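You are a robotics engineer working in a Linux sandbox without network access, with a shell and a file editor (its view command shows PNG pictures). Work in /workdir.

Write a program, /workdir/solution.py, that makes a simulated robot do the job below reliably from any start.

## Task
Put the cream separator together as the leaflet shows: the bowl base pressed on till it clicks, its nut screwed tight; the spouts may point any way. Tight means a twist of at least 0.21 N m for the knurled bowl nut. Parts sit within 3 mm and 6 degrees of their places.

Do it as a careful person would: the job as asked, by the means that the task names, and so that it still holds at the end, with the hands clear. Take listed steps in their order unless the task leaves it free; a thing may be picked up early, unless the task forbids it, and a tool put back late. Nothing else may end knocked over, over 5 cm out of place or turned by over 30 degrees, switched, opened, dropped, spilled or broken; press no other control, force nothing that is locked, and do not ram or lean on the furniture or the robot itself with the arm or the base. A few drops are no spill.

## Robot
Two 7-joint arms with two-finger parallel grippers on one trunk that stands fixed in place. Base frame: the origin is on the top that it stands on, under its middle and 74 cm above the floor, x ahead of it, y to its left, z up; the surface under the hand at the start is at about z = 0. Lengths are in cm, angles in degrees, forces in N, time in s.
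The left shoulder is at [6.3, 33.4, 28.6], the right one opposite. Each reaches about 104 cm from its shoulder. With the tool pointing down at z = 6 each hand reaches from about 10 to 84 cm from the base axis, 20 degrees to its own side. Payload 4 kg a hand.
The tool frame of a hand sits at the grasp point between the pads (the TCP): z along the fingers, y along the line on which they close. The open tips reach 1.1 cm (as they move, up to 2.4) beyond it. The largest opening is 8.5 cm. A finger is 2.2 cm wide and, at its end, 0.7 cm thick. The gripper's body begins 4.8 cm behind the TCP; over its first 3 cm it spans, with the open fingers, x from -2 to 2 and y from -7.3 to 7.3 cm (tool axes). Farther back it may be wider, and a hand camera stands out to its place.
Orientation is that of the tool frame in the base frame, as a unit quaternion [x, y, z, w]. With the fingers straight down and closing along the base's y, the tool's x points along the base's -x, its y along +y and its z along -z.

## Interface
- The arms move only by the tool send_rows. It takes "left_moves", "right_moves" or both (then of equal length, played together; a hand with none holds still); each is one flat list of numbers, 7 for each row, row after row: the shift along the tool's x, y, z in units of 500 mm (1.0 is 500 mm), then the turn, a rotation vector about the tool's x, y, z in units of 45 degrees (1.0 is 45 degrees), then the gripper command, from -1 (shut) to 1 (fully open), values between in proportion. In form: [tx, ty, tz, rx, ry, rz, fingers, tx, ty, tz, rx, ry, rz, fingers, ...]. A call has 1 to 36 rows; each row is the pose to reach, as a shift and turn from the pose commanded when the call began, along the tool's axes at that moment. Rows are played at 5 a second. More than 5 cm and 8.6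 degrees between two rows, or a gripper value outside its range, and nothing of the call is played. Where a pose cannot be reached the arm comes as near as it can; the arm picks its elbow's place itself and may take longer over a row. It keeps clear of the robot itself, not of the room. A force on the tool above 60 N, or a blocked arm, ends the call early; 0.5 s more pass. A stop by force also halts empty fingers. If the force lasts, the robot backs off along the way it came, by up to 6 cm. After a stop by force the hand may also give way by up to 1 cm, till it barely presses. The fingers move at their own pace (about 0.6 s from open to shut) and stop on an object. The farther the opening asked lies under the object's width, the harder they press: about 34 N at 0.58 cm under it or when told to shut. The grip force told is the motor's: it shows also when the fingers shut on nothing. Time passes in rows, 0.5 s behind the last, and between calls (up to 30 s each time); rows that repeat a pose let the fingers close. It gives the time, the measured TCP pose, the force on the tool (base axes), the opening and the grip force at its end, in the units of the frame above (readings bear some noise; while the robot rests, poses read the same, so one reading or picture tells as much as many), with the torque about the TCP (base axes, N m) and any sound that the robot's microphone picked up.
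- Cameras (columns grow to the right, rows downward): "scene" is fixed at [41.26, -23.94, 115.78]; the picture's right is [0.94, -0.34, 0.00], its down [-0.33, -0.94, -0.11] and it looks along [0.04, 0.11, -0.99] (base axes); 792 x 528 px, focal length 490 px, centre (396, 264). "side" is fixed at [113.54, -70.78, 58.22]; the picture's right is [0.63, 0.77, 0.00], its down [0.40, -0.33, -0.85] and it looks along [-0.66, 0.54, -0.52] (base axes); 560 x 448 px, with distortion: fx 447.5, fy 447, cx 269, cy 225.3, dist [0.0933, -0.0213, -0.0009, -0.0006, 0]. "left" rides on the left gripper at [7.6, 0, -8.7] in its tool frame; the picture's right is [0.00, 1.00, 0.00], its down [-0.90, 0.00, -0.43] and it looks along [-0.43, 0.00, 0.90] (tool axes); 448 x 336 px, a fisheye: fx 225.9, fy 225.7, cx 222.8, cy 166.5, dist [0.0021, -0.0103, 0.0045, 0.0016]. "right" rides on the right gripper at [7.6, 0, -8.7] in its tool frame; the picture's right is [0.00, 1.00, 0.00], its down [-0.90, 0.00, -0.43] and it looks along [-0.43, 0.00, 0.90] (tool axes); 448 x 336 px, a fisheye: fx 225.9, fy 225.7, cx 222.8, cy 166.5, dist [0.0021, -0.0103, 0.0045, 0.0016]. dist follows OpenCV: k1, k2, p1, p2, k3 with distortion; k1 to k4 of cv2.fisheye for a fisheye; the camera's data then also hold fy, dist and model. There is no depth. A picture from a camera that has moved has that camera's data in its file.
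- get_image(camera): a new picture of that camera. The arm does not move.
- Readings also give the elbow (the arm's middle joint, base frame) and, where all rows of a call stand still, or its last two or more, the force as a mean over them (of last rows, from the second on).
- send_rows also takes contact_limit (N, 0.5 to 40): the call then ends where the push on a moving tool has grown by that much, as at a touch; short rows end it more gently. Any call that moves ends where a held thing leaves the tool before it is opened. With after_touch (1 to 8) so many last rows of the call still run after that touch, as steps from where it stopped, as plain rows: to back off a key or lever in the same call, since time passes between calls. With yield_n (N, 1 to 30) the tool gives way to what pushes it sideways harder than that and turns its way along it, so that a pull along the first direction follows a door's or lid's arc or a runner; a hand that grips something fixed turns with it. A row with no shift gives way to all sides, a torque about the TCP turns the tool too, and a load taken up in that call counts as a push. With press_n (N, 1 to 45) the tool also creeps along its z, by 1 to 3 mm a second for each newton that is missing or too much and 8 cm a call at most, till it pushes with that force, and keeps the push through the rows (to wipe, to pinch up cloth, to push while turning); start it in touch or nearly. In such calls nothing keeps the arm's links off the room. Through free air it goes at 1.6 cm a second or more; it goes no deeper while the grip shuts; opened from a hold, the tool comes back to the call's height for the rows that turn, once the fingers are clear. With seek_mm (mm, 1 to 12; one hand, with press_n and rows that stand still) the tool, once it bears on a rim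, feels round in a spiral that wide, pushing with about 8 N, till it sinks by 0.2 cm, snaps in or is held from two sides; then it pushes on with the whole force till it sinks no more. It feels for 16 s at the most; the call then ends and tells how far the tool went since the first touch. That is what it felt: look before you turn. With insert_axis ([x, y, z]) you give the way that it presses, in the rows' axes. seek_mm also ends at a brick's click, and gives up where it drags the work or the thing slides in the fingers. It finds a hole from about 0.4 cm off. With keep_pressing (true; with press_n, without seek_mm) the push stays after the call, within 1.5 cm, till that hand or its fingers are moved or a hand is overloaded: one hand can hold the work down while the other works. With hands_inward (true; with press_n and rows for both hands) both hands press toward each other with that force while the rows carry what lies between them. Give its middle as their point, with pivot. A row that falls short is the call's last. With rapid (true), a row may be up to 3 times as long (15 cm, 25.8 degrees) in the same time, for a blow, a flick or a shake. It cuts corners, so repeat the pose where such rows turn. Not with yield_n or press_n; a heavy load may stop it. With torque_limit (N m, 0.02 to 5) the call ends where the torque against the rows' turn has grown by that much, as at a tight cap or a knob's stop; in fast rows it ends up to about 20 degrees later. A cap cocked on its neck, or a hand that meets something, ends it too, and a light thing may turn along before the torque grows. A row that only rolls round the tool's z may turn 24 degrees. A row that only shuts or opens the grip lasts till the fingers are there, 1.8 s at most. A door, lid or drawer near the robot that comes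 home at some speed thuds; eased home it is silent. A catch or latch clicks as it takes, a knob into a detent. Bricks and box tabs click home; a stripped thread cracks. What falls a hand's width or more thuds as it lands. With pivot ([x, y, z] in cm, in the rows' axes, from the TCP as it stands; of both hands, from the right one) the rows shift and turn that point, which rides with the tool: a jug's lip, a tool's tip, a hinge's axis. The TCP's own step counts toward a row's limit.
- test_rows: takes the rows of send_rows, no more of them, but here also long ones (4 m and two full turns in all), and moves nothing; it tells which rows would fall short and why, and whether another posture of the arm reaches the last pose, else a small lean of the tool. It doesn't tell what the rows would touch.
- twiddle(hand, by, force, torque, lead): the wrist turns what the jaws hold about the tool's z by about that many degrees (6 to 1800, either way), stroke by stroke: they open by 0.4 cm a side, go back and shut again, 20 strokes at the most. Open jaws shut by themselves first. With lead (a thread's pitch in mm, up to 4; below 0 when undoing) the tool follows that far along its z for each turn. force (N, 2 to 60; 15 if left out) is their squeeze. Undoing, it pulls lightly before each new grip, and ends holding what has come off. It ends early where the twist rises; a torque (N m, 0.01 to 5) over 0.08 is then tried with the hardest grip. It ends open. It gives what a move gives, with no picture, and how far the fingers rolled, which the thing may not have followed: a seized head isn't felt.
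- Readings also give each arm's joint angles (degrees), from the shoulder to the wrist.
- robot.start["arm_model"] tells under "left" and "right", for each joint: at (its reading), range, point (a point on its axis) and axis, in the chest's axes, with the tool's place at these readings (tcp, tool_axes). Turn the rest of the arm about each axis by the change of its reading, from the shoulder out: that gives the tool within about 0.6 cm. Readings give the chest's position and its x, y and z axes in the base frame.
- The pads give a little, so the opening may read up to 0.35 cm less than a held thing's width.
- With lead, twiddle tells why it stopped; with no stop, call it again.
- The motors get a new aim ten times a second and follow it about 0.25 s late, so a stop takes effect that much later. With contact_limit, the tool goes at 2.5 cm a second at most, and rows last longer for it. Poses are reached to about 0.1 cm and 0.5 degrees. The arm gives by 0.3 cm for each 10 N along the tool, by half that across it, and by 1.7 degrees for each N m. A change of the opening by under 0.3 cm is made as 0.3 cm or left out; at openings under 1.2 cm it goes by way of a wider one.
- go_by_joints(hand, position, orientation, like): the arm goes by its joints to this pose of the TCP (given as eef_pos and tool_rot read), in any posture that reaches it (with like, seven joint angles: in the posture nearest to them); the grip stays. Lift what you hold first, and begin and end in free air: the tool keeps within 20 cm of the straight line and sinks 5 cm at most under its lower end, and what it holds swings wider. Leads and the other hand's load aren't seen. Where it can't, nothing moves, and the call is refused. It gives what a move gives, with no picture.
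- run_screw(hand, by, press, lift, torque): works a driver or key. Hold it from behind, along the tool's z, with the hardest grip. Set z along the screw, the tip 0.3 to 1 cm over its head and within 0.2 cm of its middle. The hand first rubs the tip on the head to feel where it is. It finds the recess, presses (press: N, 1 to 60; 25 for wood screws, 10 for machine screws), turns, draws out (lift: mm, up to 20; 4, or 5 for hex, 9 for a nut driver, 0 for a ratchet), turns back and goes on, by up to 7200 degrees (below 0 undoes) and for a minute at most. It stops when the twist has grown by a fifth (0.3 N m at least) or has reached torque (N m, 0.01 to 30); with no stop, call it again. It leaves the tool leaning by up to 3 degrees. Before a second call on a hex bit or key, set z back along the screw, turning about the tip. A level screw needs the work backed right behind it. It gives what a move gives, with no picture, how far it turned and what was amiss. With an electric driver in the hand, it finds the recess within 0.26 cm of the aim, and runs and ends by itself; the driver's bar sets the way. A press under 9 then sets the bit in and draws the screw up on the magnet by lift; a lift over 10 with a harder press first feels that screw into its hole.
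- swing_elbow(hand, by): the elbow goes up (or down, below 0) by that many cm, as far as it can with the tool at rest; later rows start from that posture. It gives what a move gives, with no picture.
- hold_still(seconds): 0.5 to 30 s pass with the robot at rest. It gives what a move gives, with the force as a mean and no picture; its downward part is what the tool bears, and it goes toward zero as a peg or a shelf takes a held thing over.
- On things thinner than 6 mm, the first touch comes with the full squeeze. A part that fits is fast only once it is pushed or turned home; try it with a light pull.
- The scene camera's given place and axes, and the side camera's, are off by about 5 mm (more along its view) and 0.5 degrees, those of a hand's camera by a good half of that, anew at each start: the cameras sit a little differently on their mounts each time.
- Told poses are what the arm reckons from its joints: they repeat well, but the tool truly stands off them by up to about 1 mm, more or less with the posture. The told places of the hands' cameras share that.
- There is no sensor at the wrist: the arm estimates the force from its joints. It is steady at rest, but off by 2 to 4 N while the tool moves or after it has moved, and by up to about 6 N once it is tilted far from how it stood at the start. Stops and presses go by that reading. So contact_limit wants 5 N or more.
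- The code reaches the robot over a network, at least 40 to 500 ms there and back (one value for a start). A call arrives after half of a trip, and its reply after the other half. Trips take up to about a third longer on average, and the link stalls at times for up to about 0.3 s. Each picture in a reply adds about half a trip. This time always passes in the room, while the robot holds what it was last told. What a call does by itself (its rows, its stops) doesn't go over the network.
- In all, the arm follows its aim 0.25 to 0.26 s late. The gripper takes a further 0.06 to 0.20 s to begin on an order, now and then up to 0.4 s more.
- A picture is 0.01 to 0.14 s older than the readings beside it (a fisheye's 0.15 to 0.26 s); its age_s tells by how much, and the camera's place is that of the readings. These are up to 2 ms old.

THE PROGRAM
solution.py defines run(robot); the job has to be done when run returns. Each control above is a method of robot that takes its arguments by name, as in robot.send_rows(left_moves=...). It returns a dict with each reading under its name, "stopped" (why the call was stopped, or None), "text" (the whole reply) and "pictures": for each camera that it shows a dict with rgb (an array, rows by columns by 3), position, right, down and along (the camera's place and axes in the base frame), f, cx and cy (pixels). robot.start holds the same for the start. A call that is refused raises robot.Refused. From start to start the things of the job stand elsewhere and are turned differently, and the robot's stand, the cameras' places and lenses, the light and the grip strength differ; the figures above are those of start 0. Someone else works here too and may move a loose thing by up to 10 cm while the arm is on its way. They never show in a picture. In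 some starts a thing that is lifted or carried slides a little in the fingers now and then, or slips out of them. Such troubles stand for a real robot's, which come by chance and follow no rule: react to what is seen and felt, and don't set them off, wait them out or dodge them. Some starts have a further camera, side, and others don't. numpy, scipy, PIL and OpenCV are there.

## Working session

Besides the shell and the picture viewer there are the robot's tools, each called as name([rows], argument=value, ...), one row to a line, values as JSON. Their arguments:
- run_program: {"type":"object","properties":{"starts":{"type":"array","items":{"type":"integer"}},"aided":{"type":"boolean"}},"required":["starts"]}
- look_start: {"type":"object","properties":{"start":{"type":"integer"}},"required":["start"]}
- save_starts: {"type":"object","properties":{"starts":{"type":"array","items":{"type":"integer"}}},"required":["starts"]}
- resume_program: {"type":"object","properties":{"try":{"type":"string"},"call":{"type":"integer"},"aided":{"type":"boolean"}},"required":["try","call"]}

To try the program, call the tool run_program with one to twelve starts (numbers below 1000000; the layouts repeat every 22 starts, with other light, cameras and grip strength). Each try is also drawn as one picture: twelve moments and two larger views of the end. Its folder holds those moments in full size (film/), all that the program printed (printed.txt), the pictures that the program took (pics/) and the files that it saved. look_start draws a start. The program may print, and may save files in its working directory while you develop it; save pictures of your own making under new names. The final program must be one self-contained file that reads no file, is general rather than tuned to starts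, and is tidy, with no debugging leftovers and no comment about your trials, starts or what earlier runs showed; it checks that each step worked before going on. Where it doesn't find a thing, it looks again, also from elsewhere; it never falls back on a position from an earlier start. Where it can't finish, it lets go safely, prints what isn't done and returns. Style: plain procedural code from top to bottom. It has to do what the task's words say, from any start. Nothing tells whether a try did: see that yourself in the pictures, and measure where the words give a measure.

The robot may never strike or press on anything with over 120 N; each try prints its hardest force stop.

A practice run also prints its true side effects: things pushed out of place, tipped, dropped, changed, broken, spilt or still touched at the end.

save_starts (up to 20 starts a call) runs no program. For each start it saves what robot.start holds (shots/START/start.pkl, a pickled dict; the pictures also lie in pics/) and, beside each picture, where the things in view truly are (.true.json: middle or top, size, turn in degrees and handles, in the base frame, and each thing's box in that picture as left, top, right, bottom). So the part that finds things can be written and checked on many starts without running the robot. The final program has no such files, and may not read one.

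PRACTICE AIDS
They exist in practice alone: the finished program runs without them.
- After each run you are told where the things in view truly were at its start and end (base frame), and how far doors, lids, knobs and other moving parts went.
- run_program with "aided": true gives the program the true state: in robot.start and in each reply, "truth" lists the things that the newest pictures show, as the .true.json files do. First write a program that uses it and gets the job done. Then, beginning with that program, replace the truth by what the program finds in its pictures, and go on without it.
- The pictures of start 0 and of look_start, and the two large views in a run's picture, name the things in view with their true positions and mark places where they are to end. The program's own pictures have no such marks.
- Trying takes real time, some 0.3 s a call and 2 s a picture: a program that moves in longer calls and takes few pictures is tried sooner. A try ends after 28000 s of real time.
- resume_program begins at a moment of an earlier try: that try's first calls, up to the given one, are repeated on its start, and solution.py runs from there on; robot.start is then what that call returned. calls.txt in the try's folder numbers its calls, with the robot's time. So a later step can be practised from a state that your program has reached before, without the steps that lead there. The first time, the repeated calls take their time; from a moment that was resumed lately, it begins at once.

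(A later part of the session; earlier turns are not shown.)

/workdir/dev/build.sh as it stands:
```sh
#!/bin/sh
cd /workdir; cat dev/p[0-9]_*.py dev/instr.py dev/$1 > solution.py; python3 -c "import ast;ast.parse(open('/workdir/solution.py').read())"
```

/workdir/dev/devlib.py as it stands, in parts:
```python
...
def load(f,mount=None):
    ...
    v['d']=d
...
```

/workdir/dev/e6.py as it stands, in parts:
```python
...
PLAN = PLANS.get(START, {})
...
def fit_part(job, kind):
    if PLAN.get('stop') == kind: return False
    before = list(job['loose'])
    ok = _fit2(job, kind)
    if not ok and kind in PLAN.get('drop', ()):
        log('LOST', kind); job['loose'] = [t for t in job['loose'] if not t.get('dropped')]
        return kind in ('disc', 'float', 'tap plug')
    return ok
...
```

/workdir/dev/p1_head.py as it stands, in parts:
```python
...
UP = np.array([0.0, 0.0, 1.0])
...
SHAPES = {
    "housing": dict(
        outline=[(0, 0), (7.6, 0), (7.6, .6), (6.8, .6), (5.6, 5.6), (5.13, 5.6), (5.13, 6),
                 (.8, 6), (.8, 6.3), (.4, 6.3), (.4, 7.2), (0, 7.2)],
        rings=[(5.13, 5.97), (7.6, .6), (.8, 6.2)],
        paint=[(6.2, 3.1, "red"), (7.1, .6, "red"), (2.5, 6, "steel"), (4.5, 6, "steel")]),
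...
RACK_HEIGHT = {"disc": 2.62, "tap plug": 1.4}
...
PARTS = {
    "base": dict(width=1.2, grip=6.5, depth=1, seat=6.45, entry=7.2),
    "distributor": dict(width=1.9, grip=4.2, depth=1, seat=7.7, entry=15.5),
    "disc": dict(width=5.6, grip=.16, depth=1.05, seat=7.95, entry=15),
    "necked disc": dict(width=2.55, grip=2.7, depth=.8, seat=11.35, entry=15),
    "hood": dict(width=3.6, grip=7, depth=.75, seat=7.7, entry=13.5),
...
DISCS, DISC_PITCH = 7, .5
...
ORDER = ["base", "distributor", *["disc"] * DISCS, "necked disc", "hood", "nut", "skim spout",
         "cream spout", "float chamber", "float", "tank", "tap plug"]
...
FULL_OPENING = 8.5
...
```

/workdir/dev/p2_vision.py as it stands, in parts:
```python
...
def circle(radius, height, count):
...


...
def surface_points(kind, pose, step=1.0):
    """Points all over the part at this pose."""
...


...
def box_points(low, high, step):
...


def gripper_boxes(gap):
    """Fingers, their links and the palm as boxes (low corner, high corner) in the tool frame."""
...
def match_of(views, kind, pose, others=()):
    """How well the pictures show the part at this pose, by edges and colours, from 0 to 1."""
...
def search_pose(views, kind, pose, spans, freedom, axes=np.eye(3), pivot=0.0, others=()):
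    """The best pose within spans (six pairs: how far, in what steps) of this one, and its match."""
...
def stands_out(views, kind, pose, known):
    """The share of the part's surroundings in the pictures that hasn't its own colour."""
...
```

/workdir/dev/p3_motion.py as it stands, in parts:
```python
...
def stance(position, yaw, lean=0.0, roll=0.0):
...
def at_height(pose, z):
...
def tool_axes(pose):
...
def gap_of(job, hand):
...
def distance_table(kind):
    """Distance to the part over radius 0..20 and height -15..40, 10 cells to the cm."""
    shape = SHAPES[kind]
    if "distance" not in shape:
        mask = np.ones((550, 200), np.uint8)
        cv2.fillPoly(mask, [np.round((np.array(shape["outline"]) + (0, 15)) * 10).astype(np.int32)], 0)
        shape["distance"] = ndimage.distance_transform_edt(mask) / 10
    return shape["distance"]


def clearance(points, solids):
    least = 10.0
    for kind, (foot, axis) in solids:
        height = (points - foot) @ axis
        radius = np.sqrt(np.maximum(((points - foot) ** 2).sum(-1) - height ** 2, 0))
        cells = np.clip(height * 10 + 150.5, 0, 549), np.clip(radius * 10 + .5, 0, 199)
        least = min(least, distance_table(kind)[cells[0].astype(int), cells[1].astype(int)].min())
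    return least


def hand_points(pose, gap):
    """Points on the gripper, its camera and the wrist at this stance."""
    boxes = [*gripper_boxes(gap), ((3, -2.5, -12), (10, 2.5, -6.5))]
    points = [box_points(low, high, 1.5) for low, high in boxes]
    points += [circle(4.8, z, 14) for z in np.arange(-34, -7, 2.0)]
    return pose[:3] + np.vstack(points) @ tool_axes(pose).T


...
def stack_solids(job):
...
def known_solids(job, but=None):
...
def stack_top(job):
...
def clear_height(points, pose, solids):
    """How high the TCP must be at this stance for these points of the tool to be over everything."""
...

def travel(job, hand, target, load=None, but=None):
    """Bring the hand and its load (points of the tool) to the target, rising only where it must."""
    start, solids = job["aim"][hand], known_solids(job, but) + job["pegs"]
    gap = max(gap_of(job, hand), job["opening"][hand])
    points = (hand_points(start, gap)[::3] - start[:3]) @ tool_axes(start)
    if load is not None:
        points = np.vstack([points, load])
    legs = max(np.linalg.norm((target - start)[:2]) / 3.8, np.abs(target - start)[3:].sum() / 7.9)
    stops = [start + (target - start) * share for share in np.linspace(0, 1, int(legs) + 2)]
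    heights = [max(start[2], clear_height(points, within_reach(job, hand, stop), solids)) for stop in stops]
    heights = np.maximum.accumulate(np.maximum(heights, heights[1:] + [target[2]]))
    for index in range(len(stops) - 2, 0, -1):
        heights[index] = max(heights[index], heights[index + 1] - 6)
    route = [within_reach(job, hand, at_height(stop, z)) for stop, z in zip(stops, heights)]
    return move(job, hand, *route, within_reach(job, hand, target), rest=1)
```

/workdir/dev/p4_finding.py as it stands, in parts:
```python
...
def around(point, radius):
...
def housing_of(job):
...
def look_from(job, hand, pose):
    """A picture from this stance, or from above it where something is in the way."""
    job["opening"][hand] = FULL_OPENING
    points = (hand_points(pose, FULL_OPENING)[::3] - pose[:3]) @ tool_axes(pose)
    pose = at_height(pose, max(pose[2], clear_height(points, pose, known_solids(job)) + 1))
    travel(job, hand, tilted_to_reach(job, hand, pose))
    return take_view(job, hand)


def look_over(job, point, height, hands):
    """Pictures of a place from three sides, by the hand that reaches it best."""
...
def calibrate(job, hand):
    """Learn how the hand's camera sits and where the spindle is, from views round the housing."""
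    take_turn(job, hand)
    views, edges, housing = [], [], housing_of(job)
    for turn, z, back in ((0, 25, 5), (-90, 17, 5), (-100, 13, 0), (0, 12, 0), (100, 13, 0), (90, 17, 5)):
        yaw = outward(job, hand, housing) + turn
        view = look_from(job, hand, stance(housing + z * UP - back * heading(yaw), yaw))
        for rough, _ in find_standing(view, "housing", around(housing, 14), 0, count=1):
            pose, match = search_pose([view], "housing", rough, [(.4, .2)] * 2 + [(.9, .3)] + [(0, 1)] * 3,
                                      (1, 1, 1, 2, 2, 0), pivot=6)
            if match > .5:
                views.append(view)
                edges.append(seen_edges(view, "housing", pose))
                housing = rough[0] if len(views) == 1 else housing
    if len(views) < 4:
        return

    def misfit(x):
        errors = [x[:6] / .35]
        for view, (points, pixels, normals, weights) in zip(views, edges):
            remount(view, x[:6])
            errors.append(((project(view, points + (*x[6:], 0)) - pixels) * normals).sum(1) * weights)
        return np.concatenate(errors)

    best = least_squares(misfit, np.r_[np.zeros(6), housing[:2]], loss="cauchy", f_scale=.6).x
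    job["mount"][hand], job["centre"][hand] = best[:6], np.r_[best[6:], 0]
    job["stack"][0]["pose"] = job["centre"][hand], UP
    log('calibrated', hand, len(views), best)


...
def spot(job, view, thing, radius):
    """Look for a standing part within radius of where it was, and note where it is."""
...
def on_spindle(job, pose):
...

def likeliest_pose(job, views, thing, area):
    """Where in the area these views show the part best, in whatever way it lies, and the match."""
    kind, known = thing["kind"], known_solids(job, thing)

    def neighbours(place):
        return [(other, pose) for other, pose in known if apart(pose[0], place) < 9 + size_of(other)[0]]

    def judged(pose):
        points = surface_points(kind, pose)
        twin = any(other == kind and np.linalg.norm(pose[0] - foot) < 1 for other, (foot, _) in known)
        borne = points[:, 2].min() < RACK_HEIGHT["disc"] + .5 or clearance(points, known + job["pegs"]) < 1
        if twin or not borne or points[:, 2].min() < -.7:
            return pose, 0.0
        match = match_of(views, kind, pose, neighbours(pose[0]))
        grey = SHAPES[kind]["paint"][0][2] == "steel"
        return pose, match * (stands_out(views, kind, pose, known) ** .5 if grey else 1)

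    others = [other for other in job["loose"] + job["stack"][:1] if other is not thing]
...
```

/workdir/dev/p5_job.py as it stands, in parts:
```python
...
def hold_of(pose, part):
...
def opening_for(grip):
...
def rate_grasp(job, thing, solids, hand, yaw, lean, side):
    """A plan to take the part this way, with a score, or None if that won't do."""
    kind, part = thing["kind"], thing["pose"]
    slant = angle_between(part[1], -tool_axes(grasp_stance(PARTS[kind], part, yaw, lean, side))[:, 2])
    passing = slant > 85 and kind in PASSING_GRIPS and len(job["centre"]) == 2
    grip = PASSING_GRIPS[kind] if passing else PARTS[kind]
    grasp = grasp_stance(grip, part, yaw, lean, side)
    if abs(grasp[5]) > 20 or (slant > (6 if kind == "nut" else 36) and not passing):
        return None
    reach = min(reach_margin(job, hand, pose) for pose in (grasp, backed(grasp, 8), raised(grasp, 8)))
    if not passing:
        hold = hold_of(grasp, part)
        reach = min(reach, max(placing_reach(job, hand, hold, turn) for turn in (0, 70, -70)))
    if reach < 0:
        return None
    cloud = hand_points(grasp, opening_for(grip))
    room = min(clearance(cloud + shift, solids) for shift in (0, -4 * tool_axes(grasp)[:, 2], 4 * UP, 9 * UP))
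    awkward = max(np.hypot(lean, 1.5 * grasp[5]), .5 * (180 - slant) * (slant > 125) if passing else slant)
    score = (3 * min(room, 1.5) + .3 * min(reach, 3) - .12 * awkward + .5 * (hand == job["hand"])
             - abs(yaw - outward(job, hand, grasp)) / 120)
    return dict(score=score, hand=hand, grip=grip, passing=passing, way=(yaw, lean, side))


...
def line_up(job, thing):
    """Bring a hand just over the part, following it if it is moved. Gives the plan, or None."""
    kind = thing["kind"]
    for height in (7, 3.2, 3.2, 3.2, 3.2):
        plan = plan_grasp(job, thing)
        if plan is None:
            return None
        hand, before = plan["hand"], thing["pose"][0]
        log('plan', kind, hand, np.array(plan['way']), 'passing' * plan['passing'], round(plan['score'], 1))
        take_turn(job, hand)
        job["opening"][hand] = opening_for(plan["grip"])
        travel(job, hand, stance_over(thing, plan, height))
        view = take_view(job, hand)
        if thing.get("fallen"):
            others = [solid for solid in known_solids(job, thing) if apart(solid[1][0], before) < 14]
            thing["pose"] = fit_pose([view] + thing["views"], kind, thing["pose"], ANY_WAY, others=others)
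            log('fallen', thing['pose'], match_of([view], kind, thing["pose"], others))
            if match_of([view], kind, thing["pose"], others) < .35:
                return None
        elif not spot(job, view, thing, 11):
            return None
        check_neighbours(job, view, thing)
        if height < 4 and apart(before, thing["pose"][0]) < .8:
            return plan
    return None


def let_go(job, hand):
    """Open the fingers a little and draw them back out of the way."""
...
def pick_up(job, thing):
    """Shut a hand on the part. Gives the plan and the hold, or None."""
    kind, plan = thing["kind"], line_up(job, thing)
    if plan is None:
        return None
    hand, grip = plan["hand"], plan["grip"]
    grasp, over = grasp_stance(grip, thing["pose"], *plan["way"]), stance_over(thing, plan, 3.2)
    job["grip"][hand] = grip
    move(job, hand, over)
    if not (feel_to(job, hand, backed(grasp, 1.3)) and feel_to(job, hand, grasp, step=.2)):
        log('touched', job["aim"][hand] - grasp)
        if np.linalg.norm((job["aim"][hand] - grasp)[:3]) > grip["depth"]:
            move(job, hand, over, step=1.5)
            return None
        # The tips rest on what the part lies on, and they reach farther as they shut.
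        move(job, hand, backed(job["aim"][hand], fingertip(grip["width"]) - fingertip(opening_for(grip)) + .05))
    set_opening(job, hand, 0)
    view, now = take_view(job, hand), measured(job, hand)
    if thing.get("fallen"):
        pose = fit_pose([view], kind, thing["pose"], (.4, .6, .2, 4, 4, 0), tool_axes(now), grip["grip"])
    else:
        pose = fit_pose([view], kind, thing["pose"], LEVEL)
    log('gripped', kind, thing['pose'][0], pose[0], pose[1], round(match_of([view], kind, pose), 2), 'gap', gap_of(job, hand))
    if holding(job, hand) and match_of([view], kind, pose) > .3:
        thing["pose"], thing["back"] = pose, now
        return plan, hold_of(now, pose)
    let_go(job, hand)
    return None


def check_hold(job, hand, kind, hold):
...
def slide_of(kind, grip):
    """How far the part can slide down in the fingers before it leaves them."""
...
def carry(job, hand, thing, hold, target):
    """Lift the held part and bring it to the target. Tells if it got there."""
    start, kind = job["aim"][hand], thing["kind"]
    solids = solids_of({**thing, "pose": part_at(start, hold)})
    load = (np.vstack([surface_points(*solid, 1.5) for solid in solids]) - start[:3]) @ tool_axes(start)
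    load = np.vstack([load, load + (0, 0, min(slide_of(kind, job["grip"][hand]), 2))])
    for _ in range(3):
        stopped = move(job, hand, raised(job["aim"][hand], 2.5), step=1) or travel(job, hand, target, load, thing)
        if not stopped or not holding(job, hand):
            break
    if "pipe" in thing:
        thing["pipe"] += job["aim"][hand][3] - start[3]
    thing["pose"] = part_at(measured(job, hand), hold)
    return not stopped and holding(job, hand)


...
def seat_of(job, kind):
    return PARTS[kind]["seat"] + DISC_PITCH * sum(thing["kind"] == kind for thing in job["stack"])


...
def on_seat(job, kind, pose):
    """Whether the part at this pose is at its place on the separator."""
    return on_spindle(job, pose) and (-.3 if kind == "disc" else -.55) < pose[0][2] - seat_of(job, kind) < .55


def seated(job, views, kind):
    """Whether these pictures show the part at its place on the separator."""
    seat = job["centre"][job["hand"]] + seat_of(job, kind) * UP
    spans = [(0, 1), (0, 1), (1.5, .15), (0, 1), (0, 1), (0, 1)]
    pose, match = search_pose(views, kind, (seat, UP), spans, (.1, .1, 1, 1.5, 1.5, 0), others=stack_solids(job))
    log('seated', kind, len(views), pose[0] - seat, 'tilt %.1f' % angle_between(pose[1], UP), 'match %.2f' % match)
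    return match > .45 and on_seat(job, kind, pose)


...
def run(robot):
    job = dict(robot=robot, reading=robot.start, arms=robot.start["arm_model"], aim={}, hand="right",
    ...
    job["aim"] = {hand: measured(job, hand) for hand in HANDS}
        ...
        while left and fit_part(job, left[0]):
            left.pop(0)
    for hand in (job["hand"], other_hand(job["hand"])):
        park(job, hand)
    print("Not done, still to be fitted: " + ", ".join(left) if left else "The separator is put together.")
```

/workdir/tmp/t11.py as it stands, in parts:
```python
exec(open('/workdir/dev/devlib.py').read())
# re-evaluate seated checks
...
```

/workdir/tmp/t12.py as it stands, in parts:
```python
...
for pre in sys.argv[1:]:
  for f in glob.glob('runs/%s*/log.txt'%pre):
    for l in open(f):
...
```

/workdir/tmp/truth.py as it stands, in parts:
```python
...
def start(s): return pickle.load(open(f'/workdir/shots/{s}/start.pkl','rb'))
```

```bash
cd /workdir; cp -r dev old/dev_ctx5; python3 - <<'E'
import re
def sub(f,a,b,n=1):
    s=open('dev/'+f).read(); assert s.count(a)>=1,(f,a); assert n is None or s.count(a)==n,(f,a,s.count(a)); open('dev/'+f,'w').write(s.replace(a,b))

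sub('p3_motion.py','''    """Distance to the part over radius 0..20 and height -15..40, 10 cells to the cm."""''',
'''    """Distance to the part, below 0 inside it, over radius 0..20 and height -15..40, 10 cells to the cm."""''')
sub('p3_motion.py','''ndimage.distance_transform_edt(mask) / 10''','''(ndimage.distance_transform_edt(mask) - ndimage.distance_transform_edt(1 - mask)) / 10''')
sub('p3_motion.py','''def clearance(points, solids):
    least = 10.0
''','''def clearances(points, solids):
    """How far each point is from the nearest of the solids."""
    least = np.full(len(points), 10.0)
''')
sub('p3_motion.py','''        least = min(least, distance_table(kind)[cells[0].astype(int), cells[1].astype(int)].min())''',
'''        least = np.minimum(least, distance_table(kind)[cells[0].astype(int), cells[1].astype(int)])''')
sub('p3_motion.py','''def hand_points(pose, gap):
    """Points on the gripper, its camera and the wrist at this stance."""
    boxes = [*gripper_boxes(gap), ((3, -2.5, -12), (10, 2.5, -6.5))]
    points = [box_points(low, high, 1.5) for low, high in boxes]
    points += [circle(4.8, z, 14) for z in np.arange(-34, -7, 2.0)]
    return pose[:3] + np.vstack(points) @ tool_axes(pose).T
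''','''def hand_points(gap):
    """Points on the gripper, its camera and the wrist, in the tool's frame."""
    boxes = [*gripper_boxes(gap), ((3, -2.5, -12), (10, 2.5, -6.5))]
    points = [box_points(low, high, 1.5) for low, high in boxes]
    return np.vstack(points + [circle(4.8, z, 14) for z in np.arange(-34, -7, 2.0)])
''')
sub('p3_motion.py','''    gap = max(gap_of(job, hand), job["opening"][hand])
    points = (hand_points(start, gap)[::3] - start[:3]) @ tool_axes(start)
    if load is not None:
        points = np.vstack([points, load])
''','''    points = np.vstack([hand_points(gap_of(job, hand)), hand_points(job["opening"][hand]), *load])
''')
sub('p3_motion.py','def travel(job, hand, target, load=None, but=None):','def travel(job, hand, target, load=(), but=None):')
sub('p4_finding.py','''    points = (hand_points(pose, FULL_OPENING)[::3] - pose[:3]) @ tool_axes(pose)
    pose = at_height(pose, max(pose[2], clear_height(points, pose, known_solids(job)) + 1))
''','''    pose = at_height(pose, max(pose[2], clear_height(hand_points(FULL_OPENING), pose, known_solids(job)) + .5))
''')
sub('p5_job.py','''    cloud = hand_points(grasp, opening_for(grip))
    room = min(clearance(cloud + shift, solids) for shift in (0, -4 * tool_axes(grasp)[:, 2], 4 * UP, 9 * UP))
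''','''    axes = tool_axes(grasp)
    cloud = grasp[:3] + hand_points(opening_for(grip)) @ axes.T
    rooms = [clearances(cloud + shift, solids).min() for shift in (-4 * axes[:, 2], -8 * axes[:, 2], 0, 4 * UP, 9 * UP)]
    if min(rooms[:2]) < .5:
        return None
''')
sub('p5_job.py','score = (3 * min(room, 1.5) +','score = (3 * min(*rooms, 1.5) +')
sub('p5_job.py','''    load = np.vstack([load, load + (0, 0, min(slide_of(kind, job["grip"][hand]), 2))])
''','''    load = [load, load + (0, 0, min(slide_of(kind, job["grip"][hand]), 2))]
''')
sub('p4_finding.py','''def likeliest_pose(job, views, thing, area):''','''def can_rest(job, thing, pose):
    """Whether the part could lie so: not inside another, and on the table or borne round its middle."""
    points = surface_points(thing["kind"], pose)
    gaps = clearances(points, known_solids(job, thing) + job["pegs"])
    if on_spindle(job, pose):
        return gaps.min() > -.7 and pose[0][2] < max(stack_top(job), PARTS[thing["kind"]]["seat"]) + .5
    if gaps.min() < -.5 or np.mean(gaps < 0) > .15 or points[:, 2].min() < -.7:
        return False
    contacts = (points[gaps < .7] - points.mean(0)) @ circle(1, 0, 8).T
    return points[:, 2].min() < RACK_HEIGHT["disc"] + .5 or contacts.max(0, initial=-9).min() > -.5


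def likeliest_pose(job, views, thing, area):''')
sub('p4_finding.py','''        points = surface_points(kind, pose)
        twin = any(other == kind and np.linalg.norm(pose[0] - foot) < 1 for other, (foot, _) in known)
        borne = points[:, 2].min() < RACK_HEIGHT["disc"] + .5 or clearance(points, known + job["pegs"]) < 1
        if twin or not borne or points[:, 2].min() < -.7:
            return pose, 0.0
        match = match_of(views, kind, pose, neighbours(pose[0]))
        grey = SHAPES[kind]["paint"][0][2] == "steel"
        return pose, match * (stands_out(views, kind, pose, known) ** .5 if grey else 1)
''','''        twin = any(other == kind and np.linalg.norm(pose[0] - foot) < .3 + (foot[2] < 5) for other, (foot, _) in known)
        if twin or not can_rest(job, thing, pose):
            return pose, 0.0
        match = match_of(views, kind, pose, neighbours(pose[0]))
        match *= .8 ** sum(np.linalg.norm(pose[0] - foot) < 2 for foot in thing.get("not at", ()))
        grey = SHAPES[kind]["paint"][0][2] == "steel"
        return pose, match * (stands_out(views, kind, pose, known) ** .5 if grey else 1)
''')
sub('p5_job.py','''            if match_of([view], kind, thing["pose"], others) < .35:
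                return None
''','''            if match_of([view], kind, thing["pose"], others) < .35:
                thing.setdefault("not at", []).append(before)
                return None
''')
sub('p5_job.py','''        return plan, hold_of(now, pose)
    let_go(job, hand)
''','''        return plan, hold_of(now, pose)
    if gap_of(job, hand) < .15:
        thing.setdefault("not at", []).append(thing["pose"][0])
    let_go(job, hand)
''')
sub('p5_job.py','''    return on_spindle(job, pose) and (-.3 if kind == "disc" else -.55) < pose[0][2] - seat_of(job, kind) < .55
''','''    return on_spindle(job, pose) and -.35 < pose[0][2] - seat_of(job, kind) < (.55 if kind == "disc" else .35)
''')
E
grep -n "clearance\|hand_points" dev/p*.py
cat > tmp/t13.py <<'E'
exec(open('/workdir/dev/devlib.py').read())
# re-run likeliest_pose on the logged triples of views
import re
def log(*a): print('   ',' '.join(map(str,a)).replace('array','')[:260])
r=sys.argv[1]; first=int(sys.argv[2]) if len(sys.argv)>2 else 0; last=int(sys.argv[3]) if len(sys.argv)>3 else 9999
n=0
for l in open(r+'/log.txt').read().split('\n'):
    if l.startswith('  #'): n=int(l.split()[0][1:])
    m=re.match(r'likeliest (.*?) \[',l)
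    if m and first<=n<=last:
        kind=m.group(1)
        fs=[f for f in sorted(glob.glob(r+'/v*_*t_*.pkl'),key=lambda f:int(f.split('/v')[1].split('_')[0])) if int(f.split('/v')[1].split('_')[0])<=n+1][-3:]
        vs=[load(f) for f in fs]; d=vs[-1]['d']
        job=dict(stack=d['stack'],loose=d['loose'],centre=d['centre'],pegs=d['pegs'],hand=fs[-1].split('_')[-2])
        mine=[t for t in job['loose'] if t['kind']==kind]; thing=max(mine,key=lambda t:bool(t.get('dropped')))
        point=np.mean([v['tool'][0] for v in vs],0); point+=3*vs[0]['tool'][1][:,0]
        print(n,kind,'at',point,'was',l[10+len(kind):].replace('array','')[:70])
        t0=time.time(); likeliest_pose(job,vs,thing,around(point,20 if point[2]<28 else 30)); print('    %.0f s'%(time.time()-t0))
E
(python3 tmp/t13.py runs/018_start21 0 110 > tmp/o1.txt 2>&1 &) ; python3 tmp/t13.py runs/018_start19 0 165; cat tmp/o1.txt
```

```text
dev/p3_motion.py:197:def clearances(points, solids):
dev/p3_motion.py:208:def hand_points(gap):
dev/p3_motion.py:257:    points = np.vstack([hand_points(gap_of(job, hand)), hand_points(job["opening"][hand]), *load])
dev/p4_finding.py:57:    pose = at_height(pose, max(pose[2], clear_height(hand_points(FULL_OPENING), pose, known_solids(job)) + .5))
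dev/p4_finding.py:258:    gaps = clearances(points, known_solids(job, thing) + job["pegs"])
dev/p5_job.py:71:    cloud = grasp[:3] + hand_points(opening_for(grip)) @ axes.T
dev/p5_job.py:72:    rooms = [clearances(cloud + shift, solids).min() for shift in (-4 * axes[:, 2], -8 * axes[:, 2], 0, 4 * UP, 9 * UP)]
102 disc at [ 50.96 -13.98  20.08] was  [(([ 44.55, -15.95,   5.04]), ([-0.11,  0.42,  0.9 ]), 0.64), (([ 54.
    likeliest disc [(([ 54.79, -13.87,   0.03]), ([-0.02,  0.  ,  1.  ]), 0.59), (([ 54.79, -13.87,   0.03]), ([-0.02,  0.  ,  1.  ]), 0.59), (([ 54.79, -13.87,   0.03]), ([-0.02,  0.  ,  1.  ]), 0.59)]
    22 s
110 disc at [ 44.55 -16.01  20.  ] was  [(([ 54.79, -13.87,  -0.03]), ([-0.01,  0.01,  1.  ]), 0.62), (([ 54.
    likeliest disc [(([ 54.79, -13.87,  -0.03]), ([-0.01,  0.01,  1.  ]), 0.62), (([ 54.79, -13.87,  -0.03]), ([-0.01,  0.01,  1.  ]), 0.62), (([ 54.79, -13.87,  -0.03]), ([-0.01,  0.01,  1.  ]), 0.62)]
    26 s
116 disc at [ 54.79 -13.91  19.99] was  [(([ 44.41, -15.5 ,   5.52]), ([0.08, 0.18, 0.98]), 0.62), (([ 54.79,
    likeliest disc [(([ 54.79, -13.89,  -0.03]), ([-0.02,  0.01,  1.  ]), 0.57), (([ 54.79, -13.89,  -0.03]), ([-0.02,  0.01,  1.  ]), 0.57), (([ 54.79, -13.89,  -0.03]), ([-0.02,  0.01,  1.  ]), 0.57)]
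    23 s
129 disc at [ 44.4  -15.82  19.68] was  [(([ 54.75, -13.87,  -0.02]), ([-0.01,  0.  ,  1.  ]), 0.62), (([ 54.
    likeliest disc [(([ 54.75, -13.87,  -0.02]), ([-0.01,  0.  ,  1.  ]), 0.62), (([ 54.75, -13.87,  -0.02]), ([-0.01,  0.  ,  1.  ]), 0.62), (([ 54.75, -13.87,  -0.02]), ([-0.01,  0.  ,  1.  ]), 0.62)]
    27 s
135 disc at [ 54.78 -13.96  20.01] was  [(([ 45.48, -11.68,   5.15]), ([-0.37, -0.32,  0.87]), 0.73), (([ 41.
    likeliest disc [(([ 54.79, -13.87,   0.01]), ([-0.02,  0.01,  1.  ]), 0.56), (([ 54.79, -13.87,   0.01]), ([-0.02,  0.01,  1.  ]), 0.56), (([ 54.79, -13.87,   0.01]), ([-0.02,  0.01,  1.  ]), 0.56)]
    23 s
148 disc at [ 45.86 -11.77  19.38] was  [(([ 54.8 , -13.86,  -0.01]), ([-0.01, -0.  ,  1.  ]), 0.62), (([ 54.
    likeliest disc [(([ 54.8 , -13.86,  -0.01]), ([-0.01, -0.  ,  1.  ]), 0.62), (([ 54.8 , -13.86,  -0.01]), ([-0.02, -0.  ,  1.  ]), 0.62), (([ 54.8 , -13.86,  -0.01]), ([-0.02, -0.  ,  1.  ]), 0.62)]
    25 s
154 disc at [ 54.8  -13.86  19.96] was  [(([ 44.42, -12.44,   6.19]), ([ 0.71,  0.39, -0.59]), 0.7), (([ 54.7
    likeliest disc [(([ 54.79, -13.89,   0.04]), ([-0.02,  0.01,  1.  ]), 0.57), (([ 54.79, -13.89,   0.04]), ([-0.02,  0.01,  1.  ]), 0.57), (([ 54.79, -13.89,   0.04]), ([-0.02,  0.01,  1.  ]), 0.57)]
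    24 s
162 disc at [ 44.45 -12.47  20.02] was  [(([ 44.8 , -11.51,   5.25]), ([-0.06, -0.23,  0.97]), 0.72), (([ 54.
    likeliest disc [(([ 54.8 , -13.9 ,   0.02]), ([-0.02,  0.  ,  1.  ]), 0.59), (([ 54.8 , -13.9 ,   0.02]), ([-0.02,  0.  ,  1.  ]), 0.59), (([ 54.8 , -13.9 ,   0.02]), ([-0.02,  0.  ,  1.  ]), 0.59)]
    20 s
62 base at [41.1  30.01 19.97] was  [(([42.99, 28.59, 10.25]), ([-0.3 ,  0.67, -0.68]), 0.51), (([40.53, 
    likeliest base [(([23.73, 14.25,  6.16]), ([-0.08, -0.98, -0.16]), 0.33), (([26.29, 15.43, 10.23]), ([-0.49, -0.  , -0.87]), 0.32), (([41.07, 30.01,  6.45]), ([0., 0., 1.]), 0.0)]
    35 s
79 base at [42.93 28.71 20.  ] was  [(([40.82, 29.75, 12.02]), ([-0.15, -0.03, -0.99]), 0.52), (([41.01, 
    likeliest base [(([26.67, 14.63,  8.59]), ([-0.66, -0.13, -0.74]), 0.35), (([42.92, 28.7 , 10.01]), ([-0.32,  0.63, -0.71]), 0.0), (([23.13, 24.19,  4.35]), ([-0.49, -0.22, -0.84]), 0.0)]
    36 s
87 base at [40.81 29.73 20.  ] was  [(([42.97, 28.46, 10.34]), ([-0.28,  0.69, -0.67]), 0.52), (([40.41, 
    likeliest base [(([26.95, 18.14,  9.44]), ([-0.25, -0.73, -0.63]), 0.35), (([40.82, 29.75, 12.03]), ([-0.16, -0.02, -0.99]), 0.0), (([24.01, 24.12,  5.52]), ([-0.42, -0.22, -0.88]), 0.0)]
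    34 s
104 base at [42.95 28.43 20.  ] was  [(([43.82, 28.71,  9.01]), ([-0.75,  0.38, -0.54]), 0.53), (([41.18, 
    likeliest base [(([42.96, 28.45, 10.33]), ([-0.27,  0.69, -0.67]), 0.0), (([27.14, 14.79,  8.34]), ([-0.32,  0.03, -0.95]), 0.0), (([31.02,  7.66,  8.65]), ([-0.95, -0.13,  0.29]), 0.0)]
    38 s
```

```bash
cd /workdir; python3 - <<'E'
def sub(f,a,b,n=1):
    s=open('dev/'+f).read(); assert s.count(a)==n,(f,a,s.count(a)); open('dev/'+f,'w').write(s.replace(a,b))
sub('p5_job.py','''            log('fallen', thing['pose'], match_of([view], kind, thing["pose"], others))
            if match_of([view], kind, thing["pose"], others) < .35:
                thing.setdefault("not at", []).append(before)
                return None
        elif not spot(job, view, thing, 11):
            return None
''','''            log('fallen', thing['pose'], match_of([view], kind, thing["pose"], others))
            there = match_of([view], kind, thing["pose"], others) > .35
        else:
            there = spot(job, view, thing, 11)
        if not there:
            thing.setdefault("not at", []).append(before)
            return None
''')
sub('p4_finding.py','''        if match > .5:
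            if kind == "nut" and''','''        if match > .47:
            if kind == "nut" and''')
sub('p5_job.py','''            left.pop(0)
    for hand in''','''            left.pop(0)
    if not left:
        views = look_over(job, housing_of(job), stack_top(job) + 6, [job["hand"]])
        left = [kind for kind in ORDER[-2:] if not seated(job, views, kind)]
    for hand in''')
sub('p5_job.py','''    pose, match = search_pose(views, kind, (seat, UP), spans, (.1, .1, 1, 1.5, 1.5, 0), others=stack_solids(job))
''','''    others = [solid for solid in stack_solids(job) if solid[0] != kind or kind == "disc"]
    pose, match = search_pose(views, kind, (seat, UP), spans, (.1, .1, 1, 1.5, 1.5, 0), others=others)
''')
sub('p5_job.py','''    return PARTS[kind]["seat"] + DISC_PITCH * sum(thing["kind"] == kind for thing in job["stack"])
''','''    return PARTS[kind]["seat"] + DISC_PITCH * sum(thing["kind"] == kind == "disc" for thing in job["stack"])
''')
sub('e6.py','''    if PLAN.get('stop') == kind: return False
''','''    if PLAN.get('stop') == kind: return False
    if kind in PLAN.get('skip', ()): return True
''')
E
cat > dev/plan.py <<'E'
BOWL = ['base','distributor','disc','necked disc','hood','nut']
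UPPER = ['skim spout','cream spout','float chamber','float','tank','tap plug']
PLANS = {s: dict(skip=BOWL, drop=UPPER[k:], rows=r) for s, k, r in
         [(0,0,(3,12)),(1,0,(5,12)),(2,1,(3,12)),(4,1,(6,12)),(5,2,(3,12)),(6,2,(6,12)),(7,3,(4,12)),(8,3,(6,12)),(9,3,(7,14)),(11,0,(1,6))]}
E
sh dev/build.sh e6.py
```

```text
(no output)
```

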